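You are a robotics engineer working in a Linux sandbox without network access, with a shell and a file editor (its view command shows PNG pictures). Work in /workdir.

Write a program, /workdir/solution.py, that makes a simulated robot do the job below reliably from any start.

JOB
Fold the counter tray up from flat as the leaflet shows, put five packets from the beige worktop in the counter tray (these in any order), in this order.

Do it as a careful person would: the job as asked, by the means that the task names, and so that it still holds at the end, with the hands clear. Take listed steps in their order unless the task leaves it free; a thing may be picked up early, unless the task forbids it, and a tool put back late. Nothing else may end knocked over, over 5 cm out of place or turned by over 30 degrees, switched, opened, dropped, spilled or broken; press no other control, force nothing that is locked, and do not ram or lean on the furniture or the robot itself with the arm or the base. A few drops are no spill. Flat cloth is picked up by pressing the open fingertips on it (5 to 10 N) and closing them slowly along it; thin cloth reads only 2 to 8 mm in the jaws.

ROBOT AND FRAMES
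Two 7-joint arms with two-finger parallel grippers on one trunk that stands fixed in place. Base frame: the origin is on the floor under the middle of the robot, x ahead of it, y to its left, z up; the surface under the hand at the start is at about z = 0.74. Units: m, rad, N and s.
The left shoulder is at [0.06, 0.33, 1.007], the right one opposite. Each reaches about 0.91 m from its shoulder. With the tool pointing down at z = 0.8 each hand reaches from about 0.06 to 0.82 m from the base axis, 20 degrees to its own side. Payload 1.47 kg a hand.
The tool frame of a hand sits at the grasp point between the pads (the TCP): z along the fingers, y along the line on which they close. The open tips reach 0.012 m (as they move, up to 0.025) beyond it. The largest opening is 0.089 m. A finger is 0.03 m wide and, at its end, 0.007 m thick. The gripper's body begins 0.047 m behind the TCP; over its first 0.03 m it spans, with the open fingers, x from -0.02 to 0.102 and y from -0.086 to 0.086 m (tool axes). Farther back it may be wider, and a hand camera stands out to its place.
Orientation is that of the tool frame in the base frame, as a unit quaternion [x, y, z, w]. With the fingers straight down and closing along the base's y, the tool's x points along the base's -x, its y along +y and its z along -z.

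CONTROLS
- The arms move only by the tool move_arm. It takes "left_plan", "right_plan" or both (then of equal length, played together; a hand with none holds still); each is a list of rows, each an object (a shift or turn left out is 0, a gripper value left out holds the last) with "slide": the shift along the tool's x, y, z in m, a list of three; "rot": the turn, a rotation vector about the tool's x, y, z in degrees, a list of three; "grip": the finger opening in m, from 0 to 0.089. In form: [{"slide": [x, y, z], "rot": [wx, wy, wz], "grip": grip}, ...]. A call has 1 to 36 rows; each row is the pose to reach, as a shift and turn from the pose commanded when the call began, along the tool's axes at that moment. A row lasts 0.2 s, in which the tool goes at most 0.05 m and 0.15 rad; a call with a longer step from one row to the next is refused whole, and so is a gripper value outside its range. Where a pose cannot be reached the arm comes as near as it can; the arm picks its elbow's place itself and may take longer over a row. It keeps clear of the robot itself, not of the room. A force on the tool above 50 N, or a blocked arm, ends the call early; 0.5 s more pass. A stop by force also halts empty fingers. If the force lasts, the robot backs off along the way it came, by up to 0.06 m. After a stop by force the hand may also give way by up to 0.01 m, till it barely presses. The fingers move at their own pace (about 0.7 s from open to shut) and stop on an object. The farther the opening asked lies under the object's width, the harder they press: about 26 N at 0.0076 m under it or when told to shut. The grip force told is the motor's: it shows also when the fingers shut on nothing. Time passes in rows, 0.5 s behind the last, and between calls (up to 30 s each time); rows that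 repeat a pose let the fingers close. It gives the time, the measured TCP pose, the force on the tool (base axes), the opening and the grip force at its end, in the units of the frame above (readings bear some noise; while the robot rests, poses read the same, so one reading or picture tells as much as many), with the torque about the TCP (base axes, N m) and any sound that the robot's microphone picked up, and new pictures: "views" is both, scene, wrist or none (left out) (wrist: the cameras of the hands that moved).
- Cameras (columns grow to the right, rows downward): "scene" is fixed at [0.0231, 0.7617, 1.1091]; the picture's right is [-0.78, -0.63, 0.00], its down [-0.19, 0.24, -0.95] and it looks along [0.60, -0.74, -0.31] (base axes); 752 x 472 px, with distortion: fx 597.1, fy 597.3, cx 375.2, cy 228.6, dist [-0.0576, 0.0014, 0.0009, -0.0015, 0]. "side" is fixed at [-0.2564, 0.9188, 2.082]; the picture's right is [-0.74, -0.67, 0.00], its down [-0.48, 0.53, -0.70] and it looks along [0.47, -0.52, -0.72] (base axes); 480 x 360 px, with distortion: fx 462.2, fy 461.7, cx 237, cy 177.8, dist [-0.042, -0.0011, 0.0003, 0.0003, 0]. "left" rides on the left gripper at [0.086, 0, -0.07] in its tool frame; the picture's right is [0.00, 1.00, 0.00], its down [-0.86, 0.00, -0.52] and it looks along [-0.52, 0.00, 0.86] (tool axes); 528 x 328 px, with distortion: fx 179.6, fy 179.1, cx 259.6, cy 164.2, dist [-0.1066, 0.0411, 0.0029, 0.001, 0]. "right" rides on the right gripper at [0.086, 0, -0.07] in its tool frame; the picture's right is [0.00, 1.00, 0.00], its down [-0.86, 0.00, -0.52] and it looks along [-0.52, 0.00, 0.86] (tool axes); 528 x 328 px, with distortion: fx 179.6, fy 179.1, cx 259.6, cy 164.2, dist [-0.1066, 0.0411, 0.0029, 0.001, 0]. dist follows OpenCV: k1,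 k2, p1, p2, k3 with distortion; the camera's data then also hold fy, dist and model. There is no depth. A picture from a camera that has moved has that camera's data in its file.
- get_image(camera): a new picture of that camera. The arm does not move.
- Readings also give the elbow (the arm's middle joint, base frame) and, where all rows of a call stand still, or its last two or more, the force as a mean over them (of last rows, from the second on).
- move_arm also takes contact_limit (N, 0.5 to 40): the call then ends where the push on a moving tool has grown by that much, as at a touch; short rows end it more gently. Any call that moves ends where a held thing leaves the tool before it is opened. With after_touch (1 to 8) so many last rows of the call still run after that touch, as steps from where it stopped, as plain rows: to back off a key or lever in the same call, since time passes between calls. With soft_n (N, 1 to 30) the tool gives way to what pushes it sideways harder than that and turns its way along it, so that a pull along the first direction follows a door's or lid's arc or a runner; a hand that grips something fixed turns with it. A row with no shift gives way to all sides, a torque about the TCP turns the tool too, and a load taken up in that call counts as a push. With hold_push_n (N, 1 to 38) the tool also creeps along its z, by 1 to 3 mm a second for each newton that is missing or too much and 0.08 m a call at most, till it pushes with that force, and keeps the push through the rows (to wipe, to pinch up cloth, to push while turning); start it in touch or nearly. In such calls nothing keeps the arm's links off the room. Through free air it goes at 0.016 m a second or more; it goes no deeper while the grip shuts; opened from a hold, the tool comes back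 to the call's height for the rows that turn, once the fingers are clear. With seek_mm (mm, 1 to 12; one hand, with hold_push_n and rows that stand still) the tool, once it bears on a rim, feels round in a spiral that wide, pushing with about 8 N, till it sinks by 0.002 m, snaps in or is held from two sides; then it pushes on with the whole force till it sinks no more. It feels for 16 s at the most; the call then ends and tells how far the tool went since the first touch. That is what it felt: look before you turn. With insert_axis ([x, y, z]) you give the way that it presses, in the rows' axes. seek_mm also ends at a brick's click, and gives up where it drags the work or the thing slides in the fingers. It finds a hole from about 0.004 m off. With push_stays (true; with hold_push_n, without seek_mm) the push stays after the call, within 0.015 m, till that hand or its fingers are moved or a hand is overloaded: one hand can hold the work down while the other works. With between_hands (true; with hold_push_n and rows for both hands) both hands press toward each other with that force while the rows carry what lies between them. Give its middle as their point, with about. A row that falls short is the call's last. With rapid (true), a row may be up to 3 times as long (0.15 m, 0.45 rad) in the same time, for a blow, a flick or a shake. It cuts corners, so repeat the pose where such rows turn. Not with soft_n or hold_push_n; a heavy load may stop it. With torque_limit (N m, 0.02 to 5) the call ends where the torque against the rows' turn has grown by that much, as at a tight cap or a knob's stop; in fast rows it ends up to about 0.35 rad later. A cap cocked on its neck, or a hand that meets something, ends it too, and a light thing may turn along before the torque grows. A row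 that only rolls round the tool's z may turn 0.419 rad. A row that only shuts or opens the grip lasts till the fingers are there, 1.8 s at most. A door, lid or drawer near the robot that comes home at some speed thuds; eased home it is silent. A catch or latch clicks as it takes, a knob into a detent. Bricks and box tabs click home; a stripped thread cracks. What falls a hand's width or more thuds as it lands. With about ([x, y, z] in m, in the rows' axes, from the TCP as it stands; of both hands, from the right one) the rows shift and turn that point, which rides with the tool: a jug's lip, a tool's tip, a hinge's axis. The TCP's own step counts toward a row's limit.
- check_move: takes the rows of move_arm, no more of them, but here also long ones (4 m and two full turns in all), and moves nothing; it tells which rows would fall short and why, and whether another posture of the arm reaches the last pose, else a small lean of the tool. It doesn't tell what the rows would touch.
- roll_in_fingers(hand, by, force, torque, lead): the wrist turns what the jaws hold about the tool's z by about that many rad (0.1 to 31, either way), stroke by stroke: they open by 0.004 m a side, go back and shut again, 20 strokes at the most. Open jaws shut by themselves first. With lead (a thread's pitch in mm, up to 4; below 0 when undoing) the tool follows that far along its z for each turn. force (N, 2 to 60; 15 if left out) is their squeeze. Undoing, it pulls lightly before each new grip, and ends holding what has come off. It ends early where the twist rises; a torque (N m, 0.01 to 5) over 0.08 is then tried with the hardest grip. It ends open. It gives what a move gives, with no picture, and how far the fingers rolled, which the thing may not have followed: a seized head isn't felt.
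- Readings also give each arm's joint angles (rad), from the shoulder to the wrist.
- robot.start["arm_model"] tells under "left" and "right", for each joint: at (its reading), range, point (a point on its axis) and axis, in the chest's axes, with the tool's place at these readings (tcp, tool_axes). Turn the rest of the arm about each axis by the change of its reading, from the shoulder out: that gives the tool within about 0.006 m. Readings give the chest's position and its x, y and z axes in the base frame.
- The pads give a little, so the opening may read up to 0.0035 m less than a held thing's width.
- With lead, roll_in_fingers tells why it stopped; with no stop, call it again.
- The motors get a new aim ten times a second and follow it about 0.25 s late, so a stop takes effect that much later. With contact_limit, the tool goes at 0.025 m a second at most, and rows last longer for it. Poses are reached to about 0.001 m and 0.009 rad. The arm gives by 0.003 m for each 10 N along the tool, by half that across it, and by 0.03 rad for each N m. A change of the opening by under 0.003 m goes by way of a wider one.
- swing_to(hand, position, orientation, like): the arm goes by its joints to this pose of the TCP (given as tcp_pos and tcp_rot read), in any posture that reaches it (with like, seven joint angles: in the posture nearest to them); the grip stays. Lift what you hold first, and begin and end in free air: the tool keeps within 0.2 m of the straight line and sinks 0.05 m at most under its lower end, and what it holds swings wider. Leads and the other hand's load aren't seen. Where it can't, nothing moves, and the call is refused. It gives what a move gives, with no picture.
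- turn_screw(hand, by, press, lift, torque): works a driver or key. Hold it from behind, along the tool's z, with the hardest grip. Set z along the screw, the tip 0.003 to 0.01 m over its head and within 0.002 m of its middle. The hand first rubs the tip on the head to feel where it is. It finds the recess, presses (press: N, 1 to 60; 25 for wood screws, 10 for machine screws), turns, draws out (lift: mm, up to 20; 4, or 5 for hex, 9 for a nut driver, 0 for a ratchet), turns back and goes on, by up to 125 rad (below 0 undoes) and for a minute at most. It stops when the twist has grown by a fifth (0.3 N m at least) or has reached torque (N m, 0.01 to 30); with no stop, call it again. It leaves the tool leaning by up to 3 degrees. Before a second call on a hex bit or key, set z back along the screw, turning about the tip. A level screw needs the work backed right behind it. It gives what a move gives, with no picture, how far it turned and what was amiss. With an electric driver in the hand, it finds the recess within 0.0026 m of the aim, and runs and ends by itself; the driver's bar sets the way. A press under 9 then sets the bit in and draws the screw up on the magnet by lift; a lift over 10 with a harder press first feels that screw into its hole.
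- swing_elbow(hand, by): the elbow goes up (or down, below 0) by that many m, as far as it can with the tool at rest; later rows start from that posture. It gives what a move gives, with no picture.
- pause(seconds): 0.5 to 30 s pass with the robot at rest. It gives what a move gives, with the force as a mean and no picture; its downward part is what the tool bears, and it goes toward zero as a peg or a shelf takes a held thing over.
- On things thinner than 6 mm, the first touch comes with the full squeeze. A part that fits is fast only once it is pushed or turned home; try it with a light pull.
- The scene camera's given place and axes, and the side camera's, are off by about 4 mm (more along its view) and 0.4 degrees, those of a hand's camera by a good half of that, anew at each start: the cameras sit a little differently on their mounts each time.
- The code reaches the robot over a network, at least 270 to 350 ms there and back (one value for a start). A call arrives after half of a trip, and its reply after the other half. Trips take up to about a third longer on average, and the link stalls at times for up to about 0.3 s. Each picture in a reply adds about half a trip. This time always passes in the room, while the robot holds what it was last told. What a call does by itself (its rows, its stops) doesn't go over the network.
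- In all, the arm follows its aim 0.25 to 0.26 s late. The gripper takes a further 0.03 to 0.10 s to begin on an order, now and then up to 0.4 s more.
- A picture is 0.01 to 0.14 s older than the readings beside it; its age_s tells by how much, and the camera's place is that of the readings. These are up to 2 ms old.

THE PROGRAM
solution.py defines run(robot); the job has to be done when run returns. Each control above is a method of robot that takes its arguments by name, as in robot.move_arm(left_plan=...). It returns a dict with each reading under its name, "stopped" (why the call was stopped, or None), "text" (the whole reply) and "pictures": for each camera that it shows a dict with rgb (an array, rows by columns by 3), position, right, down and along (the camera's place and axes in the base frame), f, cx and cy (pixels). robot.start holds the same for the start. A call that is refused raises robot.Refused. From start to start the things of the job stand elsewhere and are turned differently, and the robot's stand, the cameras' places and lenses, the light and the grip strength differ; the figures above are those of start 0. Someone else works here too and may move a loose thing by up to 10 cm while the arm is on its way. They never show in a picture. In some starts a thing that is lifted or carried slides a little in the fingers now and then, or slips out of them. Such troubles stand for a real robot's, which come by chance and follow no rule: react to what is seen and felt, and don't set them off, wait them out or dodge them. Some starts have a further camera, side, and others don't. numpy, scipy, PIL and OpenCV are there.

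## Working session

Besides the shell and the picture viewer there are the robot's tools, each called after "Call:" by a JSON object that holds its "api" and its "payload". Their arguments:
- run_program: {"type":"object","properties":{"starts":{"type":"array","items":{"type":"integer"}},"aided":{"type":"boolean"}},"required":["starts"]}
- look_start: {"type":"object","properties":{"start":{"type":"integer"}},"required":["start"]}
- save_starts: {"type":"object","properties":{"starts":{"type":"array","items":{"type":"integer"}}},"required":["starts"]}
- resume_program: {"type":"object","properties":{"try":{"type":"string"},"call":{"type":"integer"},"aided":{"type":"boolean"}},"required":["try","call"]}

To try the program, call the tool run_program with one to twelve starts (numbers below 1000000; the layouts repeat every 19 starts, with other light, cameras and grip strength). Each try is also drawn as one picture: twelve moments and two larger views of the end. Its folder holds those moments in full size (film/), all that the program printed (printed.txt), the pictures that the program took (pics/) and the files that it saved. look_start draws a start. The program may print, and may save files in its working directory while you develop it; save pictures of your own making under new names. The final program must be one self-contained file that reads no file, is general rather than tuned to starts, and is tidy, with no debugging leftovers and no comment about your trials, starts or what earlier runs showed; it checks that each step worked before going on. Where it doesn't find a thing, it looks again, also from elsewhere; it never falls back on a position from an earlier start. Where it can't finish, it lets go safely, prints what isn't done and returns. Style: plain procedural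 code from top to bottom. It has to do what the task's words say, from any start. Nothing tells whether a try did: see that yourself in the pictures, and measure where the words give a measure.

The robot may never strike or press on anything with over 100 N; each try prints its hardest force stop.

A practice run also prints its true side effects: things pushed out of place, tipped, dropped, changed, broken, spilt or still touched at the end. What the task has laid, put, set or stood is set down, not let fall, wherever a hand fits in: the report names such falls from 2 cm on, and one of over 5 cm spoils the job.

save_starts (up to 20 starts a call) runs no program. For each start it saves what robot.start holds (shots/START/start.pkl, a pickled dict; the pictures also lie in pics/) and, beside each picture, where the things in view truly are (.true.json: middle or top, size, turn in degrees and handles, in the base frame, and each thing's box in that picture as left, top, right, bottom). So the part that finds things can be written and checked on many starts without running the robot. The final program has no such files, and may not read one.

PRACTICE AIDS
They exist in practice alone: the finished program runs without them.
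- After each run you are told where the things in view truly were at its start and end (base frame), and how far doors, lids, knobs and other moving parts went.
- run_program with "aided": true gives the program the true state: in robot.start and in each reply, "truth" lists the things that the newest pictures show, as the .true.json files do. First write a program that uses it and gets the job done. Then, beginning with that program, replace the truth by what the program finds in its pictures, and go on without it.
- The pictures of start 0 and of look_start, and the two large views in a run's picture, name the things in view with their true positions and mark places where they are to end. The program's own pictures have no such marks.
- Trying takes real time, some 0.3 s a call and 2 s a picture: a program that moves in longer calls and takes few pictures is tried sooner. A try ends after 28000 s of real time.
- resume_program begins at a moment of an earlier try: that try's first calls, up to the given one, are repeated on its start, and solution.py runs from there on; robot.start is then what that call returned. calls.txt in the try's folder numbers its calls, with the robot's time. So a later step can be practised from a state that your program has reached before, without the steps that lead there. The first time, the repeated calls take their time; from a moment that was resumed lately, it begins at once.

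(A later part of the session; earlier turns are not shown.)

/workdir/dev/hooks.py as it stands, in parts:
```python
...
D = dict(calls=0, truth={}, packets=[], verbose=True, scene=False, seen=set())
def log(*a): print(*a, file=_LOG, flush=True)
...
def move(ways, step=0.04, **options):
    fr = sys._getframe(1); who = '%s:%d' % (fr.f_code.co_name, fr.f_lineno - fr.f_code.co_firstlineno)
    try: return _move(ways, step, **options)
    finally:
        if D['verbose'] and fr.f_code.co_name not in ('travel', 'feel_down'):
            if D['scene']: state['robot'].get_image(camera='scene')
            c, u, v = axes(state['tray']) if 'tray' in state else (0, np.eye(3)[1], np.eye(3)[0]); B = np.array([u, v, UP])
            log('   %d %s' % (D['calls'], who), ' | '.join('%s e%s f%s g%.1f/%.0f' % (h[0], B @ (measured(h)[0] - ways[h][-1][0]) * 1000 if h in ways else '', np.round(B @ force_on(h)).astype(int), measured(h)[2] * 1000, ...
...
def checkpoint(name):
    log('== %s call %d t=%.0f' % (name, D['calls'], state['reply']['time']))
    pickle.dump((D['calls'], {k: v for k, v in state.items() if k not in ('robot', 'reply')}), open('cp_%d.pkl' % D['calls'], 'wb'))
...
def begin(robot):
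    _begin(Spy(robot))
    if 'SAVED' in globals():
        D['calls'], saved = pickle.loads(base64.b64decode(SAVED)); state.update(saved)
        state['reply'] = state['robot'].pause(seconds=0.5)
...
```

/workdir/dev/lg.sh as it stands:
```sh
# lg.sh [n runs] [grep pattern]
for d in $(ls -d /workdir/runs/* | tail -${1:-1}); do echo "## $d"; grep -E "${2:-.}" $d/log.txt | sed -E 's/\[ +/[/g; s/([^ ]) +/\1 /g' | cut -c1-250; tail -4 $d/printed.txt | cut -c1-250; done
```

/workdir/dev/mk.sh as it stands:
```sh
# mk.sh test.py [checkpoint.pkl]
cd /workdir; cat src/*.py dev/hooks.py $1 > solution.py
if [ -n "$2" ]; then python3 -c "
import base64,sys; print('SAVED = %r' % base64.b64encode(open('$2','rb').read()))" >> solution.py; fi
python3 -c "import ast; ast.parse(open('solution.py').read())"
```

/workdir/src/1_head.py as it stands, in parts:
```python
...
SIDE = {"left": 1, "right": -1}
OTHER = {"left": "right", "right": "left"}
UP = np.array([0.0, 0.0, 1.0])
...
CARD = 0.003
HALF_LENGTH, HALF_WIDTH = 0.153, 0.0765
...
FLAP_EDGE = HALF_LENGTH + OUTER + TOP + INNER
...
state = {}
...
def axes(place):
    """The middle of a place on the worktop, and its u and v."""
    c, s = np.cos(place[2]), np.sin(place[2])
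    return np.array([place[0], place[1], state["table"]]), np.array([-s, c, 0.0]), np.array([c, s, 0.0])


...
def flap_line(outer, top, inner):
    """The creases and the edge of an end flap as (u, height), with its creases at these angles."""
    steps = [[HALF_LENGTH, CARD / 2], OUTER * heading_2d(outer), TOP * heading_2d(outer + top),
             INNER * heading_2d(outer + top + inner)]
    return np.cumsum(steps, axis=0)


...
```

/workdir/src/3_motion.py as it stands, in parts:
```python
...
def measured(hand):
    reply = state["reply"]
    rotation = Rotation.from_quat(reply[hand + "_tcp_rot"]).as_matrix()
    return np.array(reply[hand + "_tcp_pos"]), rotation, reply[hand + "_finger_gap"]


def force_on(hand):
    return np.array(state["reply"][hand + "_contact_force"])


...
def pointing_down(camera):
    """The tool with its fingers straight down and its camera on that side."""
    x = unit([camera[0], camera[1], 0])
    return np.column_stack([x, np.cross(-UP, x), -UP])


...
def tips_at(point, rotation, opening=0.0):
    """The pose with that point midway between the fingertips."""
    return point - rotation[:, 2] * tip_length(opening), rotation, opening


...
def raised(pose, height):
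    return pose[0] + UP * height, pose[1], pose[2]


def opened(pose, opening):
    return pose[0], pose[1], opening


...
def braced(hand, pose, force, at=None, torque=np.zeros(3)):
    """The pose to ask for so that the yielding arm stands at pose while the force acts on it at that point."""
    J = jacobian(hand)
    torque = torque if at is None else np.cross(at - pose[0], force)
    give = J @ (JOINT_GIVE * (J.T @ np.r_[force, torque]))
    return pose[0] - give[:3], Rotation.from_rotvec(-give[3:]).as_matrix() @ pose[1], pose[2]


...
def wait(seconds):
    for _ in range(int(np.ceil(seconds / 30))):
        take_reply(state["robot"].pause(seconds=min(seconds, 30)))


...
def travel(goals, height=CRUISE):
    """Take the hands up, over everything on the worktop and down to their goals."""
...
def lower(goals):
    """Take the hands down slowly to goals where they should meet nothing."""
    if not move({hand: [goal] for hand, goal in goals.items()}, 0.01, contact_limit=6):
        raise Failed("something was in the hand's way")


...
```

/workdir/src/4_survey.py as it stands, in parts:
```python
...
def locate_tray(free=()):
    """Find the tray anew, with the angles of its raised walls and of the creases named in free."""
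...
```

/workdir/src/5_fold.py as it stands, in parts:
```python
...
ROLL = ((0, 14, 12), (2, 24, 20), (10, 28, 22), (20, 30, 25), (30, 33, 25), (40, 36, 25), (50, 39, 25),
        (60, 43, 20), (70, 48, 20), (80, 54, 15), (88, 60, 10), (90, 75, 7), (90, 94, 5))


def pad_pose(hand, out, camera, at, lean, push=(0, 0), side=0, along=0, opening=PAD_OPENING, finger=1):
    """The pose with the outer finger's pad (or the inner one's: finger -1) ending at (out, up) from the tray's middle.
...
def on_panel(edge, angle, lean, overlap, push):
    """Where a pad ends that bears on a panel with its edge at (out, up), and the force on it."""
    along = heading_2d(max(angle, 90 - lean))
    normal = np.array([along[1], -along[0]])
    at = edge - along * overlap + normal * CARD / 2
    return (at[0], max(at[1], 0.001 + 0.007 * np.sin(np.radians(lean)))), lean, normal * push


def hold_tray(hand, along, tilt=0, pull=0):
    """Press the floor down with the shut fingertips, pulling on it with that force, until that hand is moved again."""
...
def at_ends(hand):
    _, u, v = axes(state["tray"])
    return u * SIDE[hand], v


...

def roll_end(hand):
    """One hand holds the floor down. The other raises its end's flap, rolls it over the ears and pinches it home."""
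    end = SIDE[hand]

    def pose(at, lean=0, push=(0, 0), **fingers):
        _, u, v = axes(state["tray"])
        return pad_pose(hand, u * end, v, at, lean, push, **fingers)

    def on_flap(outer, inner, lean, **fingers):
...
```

```bash
cd /workdir; python3 - <<'E'
s=open('src/5_fold.py').read()
i=s.index('def roll_end(hand):')
s=s[:i]+'''def end_pose(hand, at, lean=0, push=(0, 0), **fingers):
    return pad_pose(hand, *at_ends(hand), at, lean, push, **fingers)


def roll_end(hand):
    """Raise the hand's end flap and roll it over the ears. The inner finger takes it over from the outer one."""
    def on_flap(outer, inner, lean, **fingers):
        return end_pose(hand, *on_panel(flap_line(outer, inner / 2, inner / 2)[3], outer + inner, lean, 0.012, 5), **fingers)

    travel({hand: end_pose(hand, (FLAP_EDGE + 0.008, 0.06), 8)})
    lower({hand: end_pose(hand, (FLAP_EDGE + 0.008, 0.006), 8)})
    move({hand: [end_pose(hand, (FLAP_EDGE + 0.008, 0.002), 8)]}, 0.004)
    move({hand: [on_flap(*stage) for stage in ROLL]}, 0.006)
    move({hand: [on_flap(90, 94, 4, opening=opening) for opening in np.linspace(0.05, 0, 10)]})
    move({hand: [on_flap(90, 94, -3, opening=opening, finger=-1) for opening in np.linspace(0.006, 0.056, 9)]})


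def astride(hand, gap, height, spare=0.0):
    """The pose with a finger on each side of the end wall, the inner one that far from it."""
    return end_pose(hand, (HALF_LENGTH - 0.0085 - gap, height), opening=gap + 0.01 + spare, finger=-1)


def lock_end(hand):
    """Pinch the end wall shut and draw its inner half down, so that the tabs go into their slots."""
    clicks = state["clicks"]
    move({hand: [astride(hand, *step) for step in ((0.034, 0.048, 0.012), (0.034, 0.04, 0.008), (0.032, 0.026, 0.004), (0.03, 0.014))]}, 0.004)
    move({hand: [astride(hand, gap, 0.014) for gap in np.linspace(0.024, 0, 5)]}, 0.004)
    pinch = opened(state["aim"][hand], 0.004)
    move({hand: [pinch] * 2})
    push, sunk = 10, 0
    while state["clicks"] < clicks + 2 and sunk < 0.007 and push < 36:
        move({hand: [braced(hand, raised(pinch, -sunk - 0.002), UP * push)]}, 0.003)
        push, sunk = max(push, force_on(hand)[2]) + 1, max(pinch[0][2] - measured(hand)[0][2], 0)
    pinch = raised(pinch, -sunk)
    move({hand: [pinch, opened(pinch, 0.03), opened(pinch, 0.03), raised(opened(pinch, 0.03), 0.08)]})
    return state["clicks"] - clicks


def press_end(hand):
    c, u, v = axes(state["tray"])
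    top = tips_at(c + u * SIDE[hand] * (HALF_LENGTH - 0.006) + UP * 0.056, pointing_down(v))
    move({hand: [raised(top, 0.03)] * 4 + [raised(top, 0.008)]})
    move({hand: [top, braced(hand, top, UP * 20)]}, 0.003)
    move({hand: [top, raised(top, 0.03)]}, 0.01)


def fold_end(hand):
    hold_tray(OTHER[hand], 0.1, 0, axes(state["tray"])[1] * SIDE[hand] * 3)
    roll_end(hand)
    lock_end(hand)
    press_end(hand)
    state["folds"].update({(crease, SIDE[hand]): 90.0 for crease in ("outer", "top", "inner")})
    locate_tray()
'''
open('src/5_fold.py','w').write(s)
E
cat > dev/t6.py <<'E'
def run(robot):
    begin(robot); D['scene'] = True
    try:
        fold_end('right'); checkpoint('right')
    except Failed as e:
        log('FAILED', e)
E
sh dev/mk.sh dev/t6.py runs/052_start2/cp_180.pkl; python3 - <<'E'
import pickle
c,s=pickle.load(open('/workdir/runs/052_start2/cp_180.pkl','rb')); print(c,s.keys())
E
```

```text
180 dict_keys(['table', 'mount', 'beige', 'folds', 'packets', 'clicks', 'aim', 'tray', 'to_edge', 'to_back', 'back'])
```

Call:
{"api": "resume_program", "payload": {"try": "052_start2", "call": 180, "aided": true}}

```text
start 2: the program ran to its end; ended at 554 s after 90 calls; force stops 0; side effects: none; picture: runs/059_start2/film.png
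truly, at the start (base frame, m): counter tray middle [0.56, -0.008, 0.741], turned 95.0 degrees; packet middle [0.716, 0.296, 0.76], turned -57.0 degrees; counter tray inside top [0.556, -0.009, 0.743], turned 95.0 degrees; packet middle [0.473, -0.378, 0.76], turned -61.0 degrees; packet middle [0.702, -0.295, 0.76], turned -93.0 degrees; packet middle [0.569, 0.354, 0.76], turned -82.0 degrees; packet middle [0.458, 0.342, 0.76], turned -96.0 degrees; counter tray left back ear middle [0.474, -0.2, 0.741], turned to 0.0 degrees (shut 90.0, open 0.0); counter tray right back ear middle [0.444, 0.167, 0.741], turned to 0.0 degrees (shut 90.0, open 0.0); counter tray right outer wall middle [0.546, 0.171, 0.741], turned to 0.0 degrees (shut 90.0, open 0.0); counter tray right wall top middle [0.543, 0.201, 0.741], turned to 0.0 degrees (shut 90.0, open 0.0); counter tray right inner wall middle [0.541, 0.23, 0.741], turned to 0.0 degrees (shut 90.0, open 0.0); counter tray left outer wall middle [0.575, -0.188, 0.741], turned to 0.0 degrees (shut 90.0, open 0.0); counter tray back wall middle [0.458, -0.017, 0.741], turned to 0.0 degrees (shut 90.0, open 0.0); counter tray left wall top middle [0.578, -0.217, 0.741], turned to 0.0 degrees (shut 90.0, open 0.0); counter tray left inner wall middle [0.58, -0.247, 0.741], turned to 0.0 degrees (shut 90.0, open 0.0)
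truly, at the end (base frame, m): counter tray middle [0.498, 0.013, 0.741], turned 99.0 degrees; packet middle [0.43, 0.387, 0.76], turned -95.0 degrees; counter tray inside top [0.494, 0.012, 0.743], turned 99.0 degrees; packet middle [0.473, -0.378, 0.76], turned -61.0 degrees; packet middle [0.702, -0.295, 0.76], turned -93.0 degrees; packet middle [0.569, 0.354, 0.76], turned -82.0 degrees; packet middle [0.716, 0.296, 0.76], turned -57.0 degrees; counter tray right wall top middle [0.476, 0.161, 0.795], turned to 89.4 degrees (shut 90.0, open 0.0); counter tray left wall top middle [0.52, -0.136, 0.795], turned to 79.9 degrees (shut 90.0, open 0.0); counter tray right outer wall middle [0.475, 0.164, 0.768], turned to 89.4 degrees (shut 90.0, open 0.0); counter tray right inner wall middle [0.476, 0.157, 0.768], turned to 89.8 degrees (shut 90.0, open 0.0); counter tray left inner wall middle [0.519, -0.132, 0.77], turned to 99.2 degrees (shut 90.0, open 0.0); counter tray left outer wall middle [0.521, -0.139, 0.768], turned to 89.5 degrees (shut 90.0, open 0.0); counter tray right front ear middle [0.519, 0.168, 0.769], turned to 89.6 degrees (shut 90.0, open 0.0); counter tray left front ear middle [0.563, -0.129, 0.769], turned to 89.6 degrees (shut 90.0, open 0.0); counter tray right back ear middle [0.433, 0.155, 0.768], turned to 89.6 degrees (shut 90.0, open 0.0)
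truly, parts that move: counter tray left back ear turns from 90 (shut) to 0 (open) degrees: 0 at the start, -27.9 to 154.6 on the way, 89.6 at the end; counter tray right back ear turns from 90 (shut) to 0 (open) degrees: 0 at the start, -27.9 to 150.1 on the way, 89.6 at the end; counter tray right outer wall turns from 90 (shut) to 0 (open) degrees: 0 at the start, -0.1 to 91.5 on the way, 89.4 at the end; counter tray right wall top turns from 90 (shut) to 0 (open) degrees: 0 at the start, 0 to 96.6 on the way, 89.4 at the end; counter tray right inner wall turns from 90 (shut) to 0 (open) degrees: 0 at the start, 0 to 108.6 on the way, 89.8 at the end; counter tray left outer wall turns from 90 (shut) to 0 (open) degrees: 0 at the start, -0.1 to 90.5 on the way, 89.5 at the end; counter tray back wall turns from 90 (shut) to 0 (open) degrees: 0 at the start, 0 to 146.1 on the way, 86 at the end; counter tray left wall top turns from 90 (shut) to 0 (open) degrees: 0 at the start, 0 to 96 on the way, 79.9 at the end
```

```bash
cd /workdir; sh dev/lg.sh 1
```

```text
## /workdir/runs/059_start2
  confirmed err [0.3 -0.8 0.1] share 0.95 sd [0.6 0.3 0.2]
   185 lower:2 l e[-0.5 2. -0.1] f[0 -1 0] g0.0/23 W 87 86 | L E 90 90 F 89 90 90 | R E 88 91 F 0 2 ?
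   187 hold_tray:9 l e[-4.4 8. 9.8] f[0 5 14] g0.0/22 W 87 86 | L E 90 90 F 89 90 90 | R E 88 91 F 0 2 ?
   189 hold_tray:10 l e[-4.3 8. 9.6] f[2 -1 26] g0.0/22 W 87 86 | L E 90 90 F 89 90 90 | R E 88 91 F 0 2 ?
  confirmed err [0.2 -0.8 0.1] share 0.95 sd [0.6 0.3 0.2]
   193 lower:2 l e f[1 -1 25] g0.0/22 | r e[0.9 -0.5 0.4] f[1 0 0] g56.0/0 W 87 86 | L E 90 90 F 89 90 90 | R E 88 91 F 0 2 11
   195 roll_end:7 l e f[2 0 25] g0.0/22 | r e[1.1 -0.7 -0. ] f[0 0 1] g56.0/0 W 87 86 | L E 90 90 F 89 90 90 | R E 88 91 F 0 2 11
   198 roll_end:8 l e f[1 0 25] g0.0/22 | r e[1.3 -0.3 2.1] f[0 -1 3] g56.0/0 W 87 86 | L E 90 90 F 89 90 90 | R E 88 91 F 90 63 27
   200 roll_end:9 l e f[2 0 25] g0.0/22 | r e[1.2 -0.7 1. ] f[1 0 3] g0.0/23 W 87 86 | L E 90 90 F 89 90 90 | R E 88 91 F 88 70 23
   202 roll_end:10 l e f[1 0 24] g0.0/22 | r e[0.2 -0.7 1.1] f[0 0 2] g56.5/1 W 87 86 | L E 90 90 F 89 90 90 | R E 88 91 F 77 80 23
   204 lock_end:3 l e f[2 0 24] g0.0/23 | r e[0.4 -0.9 -0.2] f[0 -1 1] g40.0/1 W 87 86 | L E 90 90 F 90 90 90 | R E 90 90 F 89 96 47
   206 lock_end:4 l e f[0 1 24] g0.0/21 | r e[4.8 -0.6 0.9] f[4 -1 1] g20.0/23 W 87 86 | L E 90 90 F 90 90 90 | R E 90 90 F 89 83 83
   208 lock_end:6 l e f[2 1 24] g0.0/22 | r e[2.2 -0.6 1.4] f[2 -2 3] g13.5/22 W 87 86 | L E 90 90 F 89 90 90 | R E 90 90 F 89 71 103
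   210 lock_end:9 l e f[1 0 24] g0.0/22 | r e[0.1 2.3 6.3] f[0 -2 11] g9.2/17 W 87 86 | L E 90 90 F 89 89 90 | R E 90 90 F 90 71 109
   212 lock_end:9 l e f[1 2 24] g0.0/22 | r e[0.1 3. 7. ] f[1 0 11] g9.2/16 W 87 86 | L E 90 90 F 89 89 90 | R E 90 90 F 90 72 108
   214 lock_end:9 l e f[1 1 24] g0.0/22 | r e[-0. 3.2 7.3] f[-1 2 10] g9.2/17 W 87 86 | L E 90 90 F 89 89 90 | R E 90 90 F 90 72 108
   216 lock_end:9 l e f[1 0 25] g0.0/22 | r e[0. 3.4 7.6] f[0 3 10] g9.2/17 W 87 86 | L E 90 90 F 89 89 90 | R E 90 90 F 90 73 107
   218 lock_end:9 l e f[1 0 24] g0.0/22 | r e[-0. 3.7 7.8] f[0 4 11] g9.2/16 W 87 86 | L E 90 90 F 89 89 90 | R E 90 90 F 90 73 107
   220 lock_end:9 l e f[0 0 24] g0.0/22 | r e[0. 3.9 8.1] f[1 4 11] g9.2/17 W 87 86 | L E 90 90 F 89 89 90 | R E 90 90 F 90 74 107
   222 lock_end:9 l e f[1 0 24] g0.0/22 | r e[0. 4.2 8.4] f[0 3 12] g9.2/17 W 87 86 | L E 90 90 F 89 89 90 | R E 90 90 F 90 74 106
   224 lock_end:9 l e f[2 -1 24] g0.0/22 | r e[0. 4.4 8.6] f[-1 5 10] g9.2/17 W 87 86 | L E 90 90 F 89 89 90 | R E 90 90 F 90 74 106
   226 lock_end:9 l e f[1 0 25] g0.0/22 | r e[-0.1 4.6 8.9] f[-1 3 14] g9.2/17 W 87 86 | L E 90 90 F 89 89 90 | R E 90 90 F 90 75 106
   228 lock_end:9 l e f[2 0 24] g0.0/22 | r e[0. 4.8 9.2] f[-1 6 12] g9.2/17 W 87 86 | L E 90 90 F 89 89 90 | R E 90 90 F 90 75 105
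   230 lock_end:9 l e f[1 1 24] g0.0/22 | r e[0. 5.1 9.5] f[-1 4 13] g9.2/17 W 87 86 | L E 90 90 F 89 89 90 | R E 90 90 F 90 76 105
   232 lock_end:9 l e f[1 1 24] g0.0/22 | r e[0. 5.3 9.7] f[-1 4 15] g9.2/17 W 87 86 | L E 90 90 F 89 89 90 | R E 90 90 F 90 76 104
   234 lock_end:9 l e f[1 1 25] g0.0/22 | r e[0.3 5.6 10. ] f[0 6 12] g9.7/17 W 87 86 | L E 90 90 F 89 89 90 | R E 90 90 F 90 77 103
   236 lock_end:9 l e f[1 1 24] g0.0/22 | r e[0.2 5.8 10.2] f[0 6 13] g9.7/17 W 87 86 | L E 90 90 F 89 89 90 | R E 90 90 F 90 78 103
   238 lock_end:9 l e f[1 0 25] g0.0/22 | r e[0.3 6.1 10.4] f[1 5 13] g9.7/17 W 87 86 | L E 90 90 F 89 89 90 | R E 90 90 F 90 78 102
   240 lock_end:9 l e f[1 0 24] g0.0/23 | r e[0.4 6.1 10.6] f[1 5 16] g9.7/17 W 87 86 | L E 90 90 F 89 89 90 | R E 90 90 F 90 79 102
   242 lock_end:9 l e f[0 1 23] g0.0/23 | r e[0.4 6.3 11. ] f[0 6 15] g9.7/18 W 87 86 | L E 90 90 F 89 89 90 | R E 90 90 F 90 80 101
   244 lock_end:9 l e f[0 0 24] g0.0/22 | r e[0.4 6.5 11.3] f[-1 6 16] g9.7/17 W 87 86 | L E 90 90 F 89 89 90 | R E 90 90 F 90 80 101
   246 lock_end:9 l e f[1 0 24] g0.0/22 | r e[0.4 6.8 11.7] f[0 4 17] g9.7/17 W 87 86 | L E 90 90 F 89 89 90 | R E 90 90 F 90 80 101
   248 lock_end:9 l e f[1 0 25] g0.0/22 | r e[0.4 7. 12.1] f[1 6 15] g9.7/17 W 87 86 | L E 90 90 F 89 89 90 | R E 90 90 F 90 80 101
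   250 lock_end:9 l e f[1 0 24] g0.0/22 | r e[0.3 7.3 12.3] f[0 6 17] g9.7/17 W 87 86 | L E 90 90 F 89 89 90 | R E 90 90 F 90 80 101
   252 lock_end:9 l e f[1 -1 24] g0.0/22 | r e[0.4 7.5 12.8] f[0 6 17] g9.7/17 W 87 86 | L E 90 90 F 89 89 90 | R E 90 90 F 90 80 101
   254 lock_end:9 l e f[0 0 24] g0.0/22 | r e[0.4 7.6 13.1] f[-1 9 18] g9.7/17 W 87 86 | L E 90 90 F 89 89 90 | R E 90 90 F 90 80 101
   256 lock_end:9 l e f[0 -1 25] g0.0/22 | r e[0.4 7.8 13.3] f[1 7 19] g9.7/17 W 87 86 | L E 90 90 F 89 89 90 | R E 90 90 F 90 80 101
   258 lock_end:9 l e f[2 0 25] g0.0/22 | r e[0.1 8.1 13.6] f[-1 7 18] g9.7/17 W 87 86 | L E 90 90 F 89 89 90 | R E 90 90 F 90 80 101
   260 lock_end:12 l e f[1 0 24] g0.0/22 | r e[2.7 -1.3 0.4] f[0 0 0] g29.5/0 W 87 86 | L E 90 90 F 89 89 90 | R E 90 90 F 90 80 99
   262 press_end:3 l e f[0 -1 24] g0.0/22 | r e[-1.1 -1.8 0.1] f[0 -1 0] g0.0/23 W 87 86 | L E 90 90 F 89 89 90 | R E 90 90 F 90 80 99
   264 press_end:4 l e f[2 0 24] g0.0/22 | r e[0.6 3.1 6.5] f[0 3 10] g0.0/23 W 87 86 | L E 90 90 F 89 89 90 | R E 90 90 F 90 80 99
   266 press_end:5 l e f[1 -1 24] g0.0/22 | r e[-0.9 -1.8 1.7] f[0 0 0] g0.0/23 W 87 86 | L E 90 90 F 89 89 90 | R E 90 90 F 90 80 99
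  located 270 [498 13 9] err [-0.1 -0.4 -0.4] share 0.92 sd [0.6 0.3 0.2] || W 87 86 | L E 90 90 F 89 89 90 | R E 90 90 F 90 80 99
== right call 270 t=552
```

```bash
cd /workdir; grep -l "click" runs/*/log.txt; for f in $(grep -l "click" runs/*/log.txt | tail -6); do echo "## $f"; grep -B7 -A3 "click" $f | sed -E 's/\[ +/[/g; s/([^ ]) +/\1 /g' | cut -c1-190 | head -24; done
```

```text
runs/034_start10/log.txt
runs/042_start10/log.txt
runs/052_start2/log.txt
## runs/034_start10/log.txt
  look lbe=85.6 lfe=88.0 lwt=3.3 rbe=89.6 rfe=89.6 riw=102.6 row=89.6 rwt=76.4 tray [0.494, -0.02, 0.741] 106.0 tilt 0
[seat] t=317.2 l p [0.4544 0.1221 0.8208] err [0.9 0.8 2.4] f [-1.1 -0.6 4.5] tq [-0.01, 0.03, 0.01] gap 0.0000/22 heard: click, click
      lbe=85.6 lfe=88.0 lwt=3.3 rbe=89.6 rfe=89.6 riw=98.0 row=89.5 rwt=81.2 tray [0.494, -0.02, 0.741] 106.0 tilt 0
   z 0.05639343847554161 [-1.1 -0.6 4.5] ['heard']
[seat] t=318.8 l p [0.4548 0.1211 0.8206] err [1.3 -0.2 6.2] f [-4.9 0.9 14.4] tq [0.03, 0.07, 0.0] gap 0.0000/22 
## runs/042_start10/log.txt
  confirmed err [1.9 0.2 0.9] share 0.72 sd [0.8 0.5 0.3]
   157 roll_end:16 l e[-0.2 -0.8 0.2] f[0 0 0] g56 | r e f[-1 -1 26] g0 W 87 81 | L E 89 89 F 0 1 14 | R E 89 89 F 0 1 12
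   160 roll_end:17 l e[-0.1 -0.7 1.2] f[1 1 3] g57 | r e f[-1 -1 26] g0 W 87 81 | L E 93 95 F 90 56 34 | R E 89 89 F 0 1 12
   162 roll_end:18 l e[-1.3 -1. 1.1] f[-1 -1 3] g0 | r e f[-3 -1 27] g0 W 87 81 | L E 89 92 F 88 63 31 | R E 89 89 F 0 1 12
   164 roll_end:19 l e[-1.2 -0.8 0.7] f[-2 -1 3] g56 | r e f[-2 -2 26] g0 W 87 81 | L E 89 88 F 80 70 31 | R E 89 89 F 0 1 12
   166 roll_end:20 l e[0.3 -1.3 -0.1] f[1 -1 0] g43 | r e f[-2 0 26] g0 W 87 81 | L E 90 90 F 88 97 43 | R E 89 89 F 0 1 12
   168 roll_end:21 l e[0.3 -0.4 1.3] f[3 0 3] g11 | r e f[-2 -1 25] g0 W 87 81 | L E 90 90 F 90 79 100 | R E 89 89 F 0 1 12
      heard click, click
   170 roll_end:23 l e[0.8 -0.4 1. ] f[4 1 5] g10 | r e f[-1 0 25] g0 W 87 81 | L E 90 90 F 90 80 100 | R E 89 89 F 0 1 12
   172 roll_end:24 l e[0.6 -1.5 0.3] f[-1 0 0] g30 | r e f[-2 0 25] g0 W 87 81 | L E 90 90 F 90 80 99 | R E 89 89 F 0 1 12
   174 roll_end:27 l e[-0.2 -0.4 0.4] f[0 0 0] g0 | r e f[-1 0 26] g0 W 87 81 | L E 90 90 F 90 80 99 | R E 89 89 F 0 1 12
--
   206 roll_end:20 l e f[3 -3 25] g0 | r e[0.2 -1. 0.9] f[2 0 0] g40 W 87 85 | L E 90 90 F 90 92 87 | R E 90 90 F 88 97 48
      STOP 207 stopped in row 5 (right hand): the held thing left the tool; the commanded pose is now the measured one
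      STOP 208 stopped in row 1 (right hand): the held thing left the tool; the commanded pose is now the measured one
   210 roll_end:21 l e f[0 -2 24] g0 | r e[0.2 -1.6 -2.7] f[0 -1 -4] g10 W 87 85 | L E 90 90 F 90 92 87 | R E 90 90 F 90 71 109
   212 roll_end:23 l e f[0 -2 24] g0 | r e[0.5 -0.2 -1.6] f[-2 -1 0] g9 W 87 85 | L E 90 90 F 90 92 87 | R E 90 90 F 90 72 109
   214 roll_end:24 l e f[0 -2 25] g0 | r e[2.3 0.4 -1.1] f[0 0 0] g30 W 87 85 | L E 90 90 F 90 92 87 | R E 90 90 F 90 74 105
   216 roll_end:27 l e f[1 -3 24] g0 | r e[1.3 -0. -0.5] f[0 0 0] g0 W 87 85 | L E 90 90 F 90 92 87 | R E 90 90 F 90 74 104
      heard click, click
   218 roll_end:29 l e f[0 -3 24] g0 | r e[1.3 0.7 2.4] f[-1 -2 6] g0 W 87 85 | L E 90 90 F 90 92 87 | R E 90 90 F 90 81 98
   220 roll_end:29 l e f[0 -1 24] g0 | r e[1.8 0.9 6.2] f[-1 -5 13] g0 W 87 85 | L E 90 90 F 90 92 87 | R E 90 90 F 90 81 98
   222 roll_end:29 l e f[1 -2 26] g0 | r e[2.5 1.1 9.4] f[1 -9 20] g0 W 87 85 | L E 90 90 F 90 92 87 | R E 90 90 F 90 88 91
## runs/052_start2/log.txt
   166 roll_end:19 l e[-0.8 1.5 1.8] f[0 1 2] g0.1/23 | r e f[-2 -2 25] g0.0/22 
   167 roll_end:20 l e[-2.1 1.5 1.4] f[-1 -1 3] g56.7/1 | r e f[-1 -2 24] g0.0/22 
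   168 roll_end:21 l e[-0.9 0.6 -0.1] f[-3 1 -1] g43.2/8 | r e f[-2 -3 24] g0.0/22 
   169 roll_end:22 l e[-1.5 1. 1. ] f[-1 -1 0] g13.0/10 | r e f[-1 -2 25] g0.0/22 
   170 roll_end:24 l e[0.4 1.4 0.8] f[2 -3 2] g9.3/28 | r e f[-2 -2 24] g0.0/22 
   171 roll_end:25 l e[1.2 2.7 -0.3] f[0 0 0] g30.4/0 | r e f[-1 -2 24] g0.0/22 
   172 roll_end:28 l e[-0.1 2.2 -0.3] f[0 0 -1] g0.0/21 | r e f[-1 -1 24] g0.0/22 
      heard click, click
   173 roll_end:30 l e[-0.4 1.7 2.5] f[1 0 4] g0.0/21 | r e f[-1 -1 25] g0.0/22 
   174 roll_end:30 l e[-1.4 1.8 6.2] f[2 -4 10] g0.0/21 | r e f[-1 -1 24] g0.0/22 
   175 roll_end:30 l e[-1.3 2. 9.4] f[3 -6 18] g0.0/20 | r e f[-1 -1 24] g0.0/22 
```

```bash
cd /workdir; python3 - <<'E'
s=open('src/5_fold.py').read()
i=s.index('def astride(hand')
s=s[:i]+'''def astride(hand, gap, height, spare=0.0):
    """The pose with a finger on each side of the end wall: the inner one that gap from it, the outer one that spare."""
    return end_pose(hand, (HALF_LENGTH - 0.0085 - gap, height), opening=gap + 0.01 + spare, finger=-1)


def lock_end(hand):
    """Pinch the end wall shut, draw its inner half down till the tabs stand in their slots, and press them home."""
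    move({hand: [astride(hand, *step) for step in ((0.034, 0.04, 0.008), (0.032, 0.026, 0.004), (0.03, 0.008))]}, 0.004)
    low, high = astride(hand, 0, 0.006), astride(hand, 0, 0.015)
    move({hand: [astride(hand, gap, 0.006) for gap in np.linspace(0.024, 0, 5)] + [opened(low, 0)] * 2}, 0.004)
    for _ in range(5):
        if measured(hand)[2] > 4 * CARD:
            wait(2)
    move({hand: [opened(low, 0.018)] * 2 + [opened(high, 0.018)] + [opened(high, 0.004)] * 2}, 0.005)
    drawn = opened(raised(high, -0.008), 0.004)
    move({hand: [braced(hand, drawn, UP * 15)] * 4}, 0.002)
    move({hand: [drawn, opened(drawn, 0.03), opened(drawn, 0.03), raised(opened(drawn, 0.03), 0.08)]})
    c, u, v = axes(state["tray"])
    top = tips_at(c + u * SIDE[hand] * (HALF_LENGTH - 0.006) + UP * 0.056, pointing_down(v))
    move({hand: [raised(top, 0.03)] * 4 + [raised(top, 0.008)]})
    move({hand: [top, braced(hand, top, UP * 20)]}, 0.003)
    move({hand: [state["aim"][hand]] * 12}, hold_push_n=26)
    move({hand: [top, raised(top, 0.03)]}, 0.01)


def gather_end(hand):
    """Take a rolled flap that has sprung open between the wide open fingers."""
    travel({hand: astride(hand, 0.034, 0.085, 0.044)})
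    lower({hand: astride(hand, 0.034, 0.036, 0.044)})
    move({hand: [astride(hand, 0.05, 0.036, 0.008), astride(hand, 0.05, 0.036, 0.002)]}, 0.004)


def fold_end(hand):
    hold_tray(OTHER[hand], 0.1, 0, axes(state["tray"])[1] * SIDE[hand] * 3)
    roll_end(hand)
    move({hand: [astride(hand, 0.034, 0.048, 0.012)]}, 0.004)
    lock_end(hand)
    state["folds"].update({(crease, SIDE[hand]): 90.0 for crease in ("outer", "top", "inner")})
    locate_tray()
'''
open('src/5_fold.py','w').write(s)
E
sh dev/mk.sh dev/t6.py runs/052_start2/cp_180.pkl
```

```text
(no output)
```

Call:
{"api": "resume_program", "payload": {"try": "052_start2", "call": 180, "aided": true}}

```text
start 2: the program ran to its end; ended at 526 s after 49 calls; force stops 0; side effects: none; picture: runs/060_start2/film.png
truly, at the start (base frame, m): counter tray middle [0.56, -0.008, 0.741], turned 95.0 degrees; packet middle [0.716, 0.296, 0.76], turned -57.0 degrees; counter tray inside top [0.556, -0.009, 0.743], turned 95.0 degrees; packet middle [0.473, -0.378, 0.76], turned -61.0 degrees; packet middle [0.702, -0.295, 0.76], turned -93.0 degrees; packet middle [0.569, 0.354, 0.76], turned -82.0 degrees; packet middle [0.458, 0.342, 0.76], turned -96.0 degrees; counter tray left back ear middle [0.474, -0.2, 0.741], turned to 0.0 degrees (shut 90.0, open 0.0); counter tray right back ear middle [0.444, 0.167, 0.741], turned to 0.0 degrees (shut 90.0, open 0.0); counter tray right outer wall middle [0.546, 0.171, 0.741], turned to 0.0 degrees (shut 90.0, open 0.0); counter tray right wall top middle [0.543, 0.201, 0.741], turned to 0.0 degrees (shut 90.0, open 0.0); counter tray right inner wall middle [0.541, 0.23, 0.741], turned to 0.0 degrees (shut 90.0, open 0.0);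 counter tray left outer wall middle [0.575, -0.188, 0.741], turned to 0.0 degrees (shut 90.0, open 0.0); counter tray back wall middle [0.458, -0.017, 0.741], turned to 0.0 degrees (shut 90.0, open 0.0); counter tray left wall top middle [0.578, -0.217, 0.741], turned to 0.0 degrees (shut 90.0, open 0.0); counter tray left inner wall middle [0.58, -0.247, 0.741], turned to 0.0 degrees (shut 90.0, open 0.0)
truly, at the end (base frame, m): counter tray middle [0.496, 0.014, 0.741], turned 98.0 degrees; packet middle [0.43, 0.387, 0.76], turned -95.0 degrees; counter tray inside top [0.492, 0.013, 0.743], turned 98.0 degrees; packet middle [0.473, -0.378, 0.76], turned -61.0 degrees; packet middle [0.702, -0.295, 0.76], turned -93.0 degrees; packet middle [0.569, 0.354, 0.76], turned -82.0 degrees; packet middle [0.716, 0.296, 0.76], turned -57.0 degrees; counter tray right wall top middle [0.475, 0.162, 0.795], turned to 88.8 degrees (shut 90.0, open 0.0); counter tray left inner wall middle [0.523, -0.169, 0.777], turned to 43.5 degrees (shut 90.0, open 0.0); counter tray right outer wall middle [0.474, 0.165, 0.768], turned to 89.5 degrees (shut 90.0, open 0.0); counter tray right inner wall middle [0.475, 0.158, 0.769], turned to 90.4 degrees (shut 90.0, open 0.0); counter tray left front ear middle [0.56, -0.13, 0.767], turned to 88.0 degrees (shut 90.0, open 0.0); counter tray left back ear middle [0.477, -0.141, 0.766], turned to 90.3 degrees (shut 90.0, open 0.0); counter tray left wall top middle [0.526, -0.189, 0.757], turned to 84.0 degrees (shut 90.0, open 0.0); counter tray left outer wall middle [0.522, -0.164, 0.748], turned to 13.0 degrees (shut 90.0, open 0.0); counter tray front wall middle [0.572, 0.025, 0.768], turned to 89.9 degrees (shut 90.0, open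 0.0)
truly, parts that move: counter tray left back ear turns from 90 (shut) to 0 (open) degrees: 0 at the start, 0 to 112.6 on the way, 90.3 at the end; counter tray right back ear turns from 90 (shut) to 0 (open) degrees: 0 at the start, 0 to 0 on the way, 0 at the end; counter tray right outer wall turns from 90 (shut) to 0 (open) degrees: 0 at the start, 0 to 89.5 on the way, 89.5 at the end; counter tray right wall top turns from 90 (shut) to 0 (open) degrees: 0 at the start, 0 to 89.5 on the way, 88.8 at the end; counter tray right inner wall turns from 90 (shut) to 0 (open) degrees: 0 at the start, 0 to 90.4 on the way, 90.4 at the end; counter tray left outer wall turns from 90 (shut) to 0 (open) degrees: 0 at the start, 0 to 90.5 on the way, 13 at the end; counter tray back wall turns from 90 (shut) to 0 (open) degrees: 0 at the start, 0 to 86 on the way, 86 at the end; counter tray left wall top turns from 90 (shut) to 0 (open) degrees: 0 at the start, 0 to 153.3 on the way, 84 at the end
```

```bash
cd /workdir; sh dev/lg.sh 1 | sed -E 's/L E 90 90 F [0-9]+ [0-9]+ [0-9]+ \| //' | tail -18
```

```text
   195 roll_end:7 l e f[1 0 25] g0.2/22 | r e[0.7 -0.9 -0.2] f[0 0 0] g56.0/0 W 87 86 | L E ? ? F 89 90 90 | R E 88 91 F 0 2 11
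   198 roll_end:8 l e f[1 0 24] g0.2/21 | r e[1. 0.1 2.1] f[0 0 3] g56.0/1 W 87 86 | L E ? ? F 89 90 90 | R E 90 91 F 90 62 28
   200 roll_end:9 l e f[1 0 25] g0.2/22 | r e[0.7 -0.8 1.2] f[0 -1 3] g0.0/23 W 87 86 | L E ? ? F 89 90 90 | R E 89 91 F 86 71 24
   202 roll_end:10 l e f[1 0 25] g0.2/21 | r e[0.1 0.3 1. ] f[0 0 3] g56.0/1 W 87 86 | L E ? ? F 89 90 90 | R E 88 91 F 37 81 22
   204 fold_end:3 l e f[2 0 25] g0.2/22 | r e[-0.1 -0.4 0.5] f[0 -1 4] g56.0/0 W 87 86 | L E ? ? F 89 90 90 | R E 88 91 F 29 98 24
   206 lock_end:2 l e f[1 0 24] g0.2/22 | r e[-2.4 0.1 1.8] f[-2 0 4] g38.5/1 W 90 86 | L E ? ? F 90 89 90 | R E 114 113 F 4 153 22
   208 lock_end:4 l e f[0 0 24] g0.2/23 | r e[4.1 -0.2 2.7] f[4 -2 7] g3.5/18 W 90 86 | L E ? ? F 90 89 90 | R E 93 93 F -0 108 72
   210 lock_end:8 l e f[2 1 24] g0.2/22 | r e[2.6 -0.4 0.2] f[4 1 -2] g5.1/2 W 89 86 | L E ? ? F 89 89 90 | R E 93 93 F -0 107 72
   212 lock_end:10 l e f[1 0 24] g0.2/22 | r e[1.7 3.4 7.3] f[3 1 10] g2.9/6 W 90 86 | L E ? ? F 90 89 90 | R E 91 91 F 0 101 79
   214 lock_end:11 l e f[2 0 23] g0.2/22 | r e[1.4 1.1 0.8] f[0 1 0] g29.9/0 W 90 86 | L E ? ? F 90 89 90 | R E 88 91 F 13 84 44
   216 lock_end:14 l e f[2 0 25] g0.2/22 | r e[0.3 0.5 1. ] f[0 0 -1] g0.1/23 W 90 86 | L E ? ? F 90 89 90 | R E 88 91 F 13 84 44
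   218 lock_end:15 l e f[1 0 24] g0.2/22 | r e[0.8 -0.6 0.2] f[0 0 -1] g0.1/22 W 90 86 | L E ? ? F 90 89 90 | R E 88 91 F 13 84 44
   220 lock_end:16 l e f[0 1 24] g0.2/22 | r e[0.1 3.6 -9.4] f[1 -3 26] g0.1/22 W 90 86 | L E ? ? F 90 89 90 | R E 88 91 F 13 84 44
   222 lock_end:17 l e f[1 -1 24] g0.2/22 | r e[1.8 0.7 -5.6] f[0 0 -1] g0.1/23 W 90 86 | L E ? ? F 90 89 90 | R E 88 90 F 13 84 44
  NOFIT 226 share 0.60 sd [0.8 0.4 0.2] W 90 86 | L E ? ? F 90 89 90 | R E 88 90 F 13 84 44
  NOFIT 226 share 0.54 sd [1.2 0.4 0.3] W 90 86 | L E ? ? F 90 89 90 | R E 88 90 F 13 84 44
  located 229 [497 14 8] err [0.9 0.1 0.3] share 0.69 sd [1. 0.5 0.2] || W 90 86 | L E ? ? F 90 89 90 | R E 88 90 F 13 84 44
== right call 229 t=525
```

```bash
cd /workdir; python3 - <<'E'
s=open('src/5_fold.py').read()
s=s.replace('''        (60, 43, 20), (70, 48, 20), (80, 54, 15), (88, 60, 10), (90, 75, 7), (90, 94, 5))
''','''        (60, 43, 25), (70, 48, 25), (80, 54, 25), (88, 60, 26), (90, 70, 27))
# The tuck after it: the inner pad's gap to the end wall and its height, the outer pad's gap (m) and the lean (degrees).
TUCK = ((0.033, 0.071, 0.006, 25), (0.034, 0.06, 0.003, 20), (0.034, 0.048, 0.003, 10), (0.034, 0.04, 0.004, 0),
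        (0.032, 0.026, 0.003, 0), (0.03, 0.008, 0, 0))
''')
s=s.replace('''    move({hand: [on_flap(90, 94, 4, opening=opening) for opening in np.linspace(0.05, 0, 10)]})
    move({hand: [on_flap(90, 94, -3, opening=opening, finger=-1) for opening in np.linspace(0.006, 0.056, 9)]})
''','''    move({hand: [on_flap(*ROLL[-1], opening=opening) for opening in np.linspace(0.05, 0, 10)]})
    move({hand: [on_flap(*ROLL[-1][:2], 15, opening=opening, finger=-1) for opening in np.linspace(0.004, 0.058, 10)]})
    move({hand: [astride(hand, *stage) for stage in TUCK[:3]]}, 0.004)
''')
s=s.replace('''def astride(hand, gap, height, spare=0.0):
    """The pose with a finger on each side of the end wall: the inner one that gap from it, the outer one that spare."""
    return end_pose(hand, (HALF_LENGTH - 0.0085 - gap, height), opening=gap + 0.01 + spare, finger=-1)
''','''def astride(hand, gap, height, spare=0.0, lean=0):
    """The pose with a finger on each side of the end wall: the inner one that gap from it, the outer one that spare."""
    opening = (gap + 0.01 + spare) / np.cos(np.radians(lean))
    return end_pose(hand, (HALF_LENGTH - 0.0085 - gap, height), lean, opening=opening, finger=-1)
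''')
s=s.replace('''    move({hand: [astride(hand, *step) for step in ((0.034, 0.04, 0.008), (0.032, 0.026, 0.004), (0.03, 0.008))]}, 0.004)
''','''    move({hand: [astride(hand, *stage) for stage in TUCK[3:]]}, 0.004)
''')
s=s.replace('''    move({hand: [astride(hand, 0.034, 0.048, 0.012)]}, 0.004)
''','')
open('src/5_fold.py','w').write(s)
E
sh dev/mk.sh dev/t6.py runs/052_start2/cp_180.pkl
```

```text
(no output)
```

Call:
{"api": "resume_program", "payload": {"try": "052_start2", "call": 180, "aided": true}}

```text
start 2: the program ran to its end; ended at 523 s after 45 calls; force stops 0; side effects: none; picture: runs/061_start2/film.png
truly, at the start (base frame, m): counter tray middle [0.56, -0.008, 0.741], turned 95.0 degrees; packet middle [0.716, 0.296, 0.76], turned -57.0 degrees; counter tray inside top [0.556, -0.009, 0.743], turned 95.0 degrees; packet middle [0.473, -0.378, 0.76], turned -61.0 degrees; packet middle [0.702, -0.295, 0.76], turned -93.0 degrees; packet middle [0.569, 0.354, 0.76], turned -82.0 degrees; packet middle [0.458, 0.342, 0.76], turned -96.0 degrees; counter tray left back ear middle [0.474, -0.2, 0.741], turned to 0.0 degrees (shut 90.0, open 0.0); counter tray right back ear middle [0.444, 0.167, 0.741], turned to 0.0 degrees (shut 90.0, open 0.0); counter tray right outer wall middle [0.546, 0.171, 0.741], turned to 0.0 degrees (shut 90.0, open 0.0); counter tray right wall top middle [0.543, 0.201, 0.741], turned to 0.0 degrees (shut 90.0, open 0.0); counter tray right inner wall middle [0.541, 0.23, 0.741], turned to 0.0 degrees (shut 90.0, open 0.0); counter tray left outer wall middle [0.575, -0.188, 0.741], turned to 0.0 degrees (shut 90.0, open 0.0); counter tray back wall middle [0.458, -0.017, 0.741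], turned to 0.0 degrees (shut 90.0, open 0.0); counter tray left wall top middle [0.578, -0.217, 0.741], turned to 0.0 degrees (shut 90.0, open 0.0); counter tray left inner wall middle [0.58, -0.247, 0.741], turned to 0.0 degrees (shut 90.0, open 0.0)
truly, at the end (base frame, m): counter tray middle [0.498, 0.013, 0.741], turned 98.0 degrees; packet middle [0.43, 0.387, 0.76], turned -95.0 degrees; counter tray inside top [0.494, 0.012, 0.743], turned 98.0 degrees; packet middle [0.473, -0.378, 0.76], turned -61.0 degrees; packet middle [0.702, -0.295, 0.76], turned -93.0 degrees; packet middle [0.569, 0.354, 0.76], turned -82.0 degrees; packet middle [0.716, 0.296, 0.76], turned -57.0 degrees; counter tray right wall top middle [0.477, 0.161, 0.795], turned to 89.5 degrees (shut 90.0, open 0.0); counter tray left wall top middle [0.52, -0.136, 0.794], turned to 93.2 degrees (shut 90.0, open 0.0); counter tray right outer wall middle [0.476, 0.165, 0.768], turned to 89.4 degrees (shut 90.0, open 0.0); counter tray right inner wall middle [0.477, 0.158, 0.768], turned to 89.8 degrees (shut 90.0, open 0.0); counter tray left outer wall middle [0.52, -0.139, 0.768], turned to 89.5 degrees (shut 90.0, open 0.0); counter tray left inner wall middle [0.519, -0.132, 0.768], turned to 86.0 degrees (shut 90.0, open 0.0); counter tray left front ear middle [0.563, -0.13, 0.769], turned to 89.6 degrees (shut 90.0, open 0.0); counter tray left back ear middle [0.476, -0.142, 0.769], turned to 89.6 degrees (shut 90.0, open 0.0); counter tray front wall middle [0.575, 0.024, 0.768], turned to 86.8 degrees (shut 90.0, open 0.0)
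truly, parts that move: counter tray left back ear turns from 90 (shut) to 0 (open) degrees: 0 at the start, 0 to 90.8 on the way, 89.6 at the end; counter tray right back ear turns from 90 (shut) to 0 (open) degrees: 0 at the start, 0 to 0 on the way, 0 at the end; counter tray right outer wall turns from 90 (shut) to 0 (open) degrees: 0 at the start, 0 to 89.4 on the way, 89.4 at the end; counter tray right wall top turns from 90 (shut) to 0 (open) degrees: 0 at the start, 0 to 89.5 on the way, 89.5 at the end; counter tray right inner wall turns from 90 (shut) to 0 (open) degrees: 0 at the start, 0 to 89.8 on the way, 89.8 at the end; counter tray left outer wall turns from 90 (shut) to 0 (open) degrees: 0 at the start, 0 to 90.5 on the way, 89.5 at the end; counter tray back wall turns from 90 (shut) to 0 (open) degrees: 0 at the start, 0 to 86 on the way, 86 at the end; counter tray left wall top turns from 90 (shut) to 0 (open) degrees: 0 at the start, 0 to 98.4 on the way, 93.2 at the end
```

```bash
cd /workdir; sh dev/lg.sh 1 | sed -E 's/L E [0-9?]+ [0-9?]+ F [0-9]+ [0-9]+ [0-9]+ \| //' | tail -18
```

```text
   193 lower:2 l e f[3 0 26] g0.2/22 | r e[0.9 -0.5 0.7] f[0 0 1] g56.0/0 W 87 86 | R E 88 91 F 0 2 11
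   195 roll_end:7 l e f[3 0 26] g0.2/22 | r e[-0.1 -0.4 0.1] f[0 0 0] g56.0/0 W 87 86 | R E 88 91 F 0 2 11
   198 roll_end:8 l e f[3 -1 25] g0.2/21 | r e[-1.9 0.1 1.1] f[-3 0 2] g56.5/1 W 87 86 | R E 90 91 F 90 40 28
   200 roll_end:9 l e f[3 0 25] g0.2/22 | r e[1.3 -1. 1.4] f[0 -1 3] g0.2/23 W 87 86 | R E 90 91 F 90 43 26
   202 roll_end:10 l e f[3 0 24] g0.2/22 | r e[0.5 -0.5 1.1] f[1 0 3] g58.3/1 W 87 86 | R E 90 91 F 90 44 25
   204 roll_end:11 l e f[1 0 25] g0.2/22 | r e[0.7 -1.2 0.8] f[1 0 2] g47.7/1 W 87 86 | R E 90 91 F 89 77 26
   206 lock_end:2 l e f[1 -1 26] g0.2/22 | r e[0.5 0.4 0.9] f[2 0 1] g40.7/1 W 87 86 | R E 90 90 F 90 98 44
   208 lock_end:4 l e f[2 -1 26] g0.2/22 | r e[-0.4 -0.8 -0.6] f[-1 0 0] g9.1/17 W 87 86 | R E 90 90 F 90 70 110
   210 lock_end:8 l e f[1 -1 24] g0.2/22 | r e[-0.5 -0.9 1. ] f[0 -2 0] g9.1/20 W 87 86 | R E 90 90 F 90 70 110
   212 lock_end:10 l e f[1 0 24] g0.2/22 | r e[-0.5 3.4 13.4] f[-3 -3 23] g9.1/20 W 87 86 | R E 90 90 F 90 75 106
   214 lock_end:11 l e f[1 -1 25] g0.2/22 | r e[-1.1 0.9 1.2] f[0 0 -1] g29.7/0 W 87 86 | R E 90 90 F 90 77 102
   216 lock_end:14 l e f[1 -1 25] g0.2/22 | r e[0.3 1.3 1.4] f[0 1 1] g0.0/23 W 87 86 | R E 90 90 F 90 77 102
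      heard click, click
   218 lock_end:15 l e f[1 0 25] g0.2/22 | r e[-0.8 3.8 6.7] f[-1 5 8] g0.0/23 W 87 86 | R E 90 90 F 90 81 98
   220 lock_end:16 l e f[1 0 24] g0.2/22 | r e[0.4 4. 5.2] f[1 -4 26] g0.0/23 W 87 86 | R E 90 90 F 90 94 87
   222 lock_end:17 l e f[1 -1 24] g0.2/22 | r e[-0.4 -0.5 -6.7] f[0 0 0] g0.0/23 W 87 86 | R E 90 90 F 90 93 86
  located 225 [498 13 8] err [0.3 0.1 0.3] share 0.93 sd [0.6 0.3 0.2] || W 87 86 | R E 90 90 F 90 93 86
== right call 225 t=521
```

```bash
cd /workdir; ls runs/052_start2/pics | tail -30 | tr '\n' ' '; grep -n "get_image" runs/052_start2/calls.txt | tail -12; python3 - <<'E'
import pickle,numpy as np,cv2
views,st,truth,pk=pickle.load(open('/workdir/runs/052_start2/inside_220.pkl','rb'))
print([ (p['centre'],p['yaw']) for p in pk])
ims=[]
for v in views:
    rgbish=np.dstack([v['yellow']*255,np.clip(v['redness'],0,1.5)*160,v['red']]).clip(0,255).astype(np.uint8)
    ims.append(np.hstack([np.dstack([v['yellow']*255]*3),np.dstack([np.clip(v['redness'],0,1.6)*160]*3)]).astype(np.uint8)[:280])
cv2.imwrite('/workdir/tmp/b.png',np.vstack(ims))
E
```

```text
243_left.json 243_left.png 244_right.json 244_right.png 248_right.json 248_right.png 258_left.json 258_left.png 259_right.json 259_right.png 263_left.json 263_left.png 268_left.json 268_left.png 269_right.json 269_right.png 277_left.json 277_left.png 283_left.json 283_left.png 284_right.json 284_right.png 293_right.json 293_right.png 298_left.json 298_left.png 299_right.json 299_right.png 302_scene.json 302_scene.png 219:219 535.7 s get_image
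220:220 536.4 s get_image
224:224 546.9 s get_image
229:229 558.7 s get_image
230:230 559.3 s get_image
237:237 573.7 s get_image
243:243 585.7 s get_image
244:244 586.3 s get_image
252:252 603.7 s get_image
257:257 614.5 s get_image
258:258 615.1 s get_image
261:261 619.9 s get_image
[([0.43, 0.387, 0.76], -95.0), ([0.547, -0.056, 0.763], 15.0), ([0.569, 0.354, 0.76], -82.0), ([0.716, 0.296, 0.76], -57.0), ([0.473, -0.378, 0.76], -61.0), ([0.43, 0.387, 0.76], -95.0), ([0.547, -0.056, 0.763], 15.0), ([0.569, 0.354, 0.76], -82.0), ([0.716, 0.296, 0.76], -57.0), ([0.473, -0.378, 0.76], -61.0)]
```

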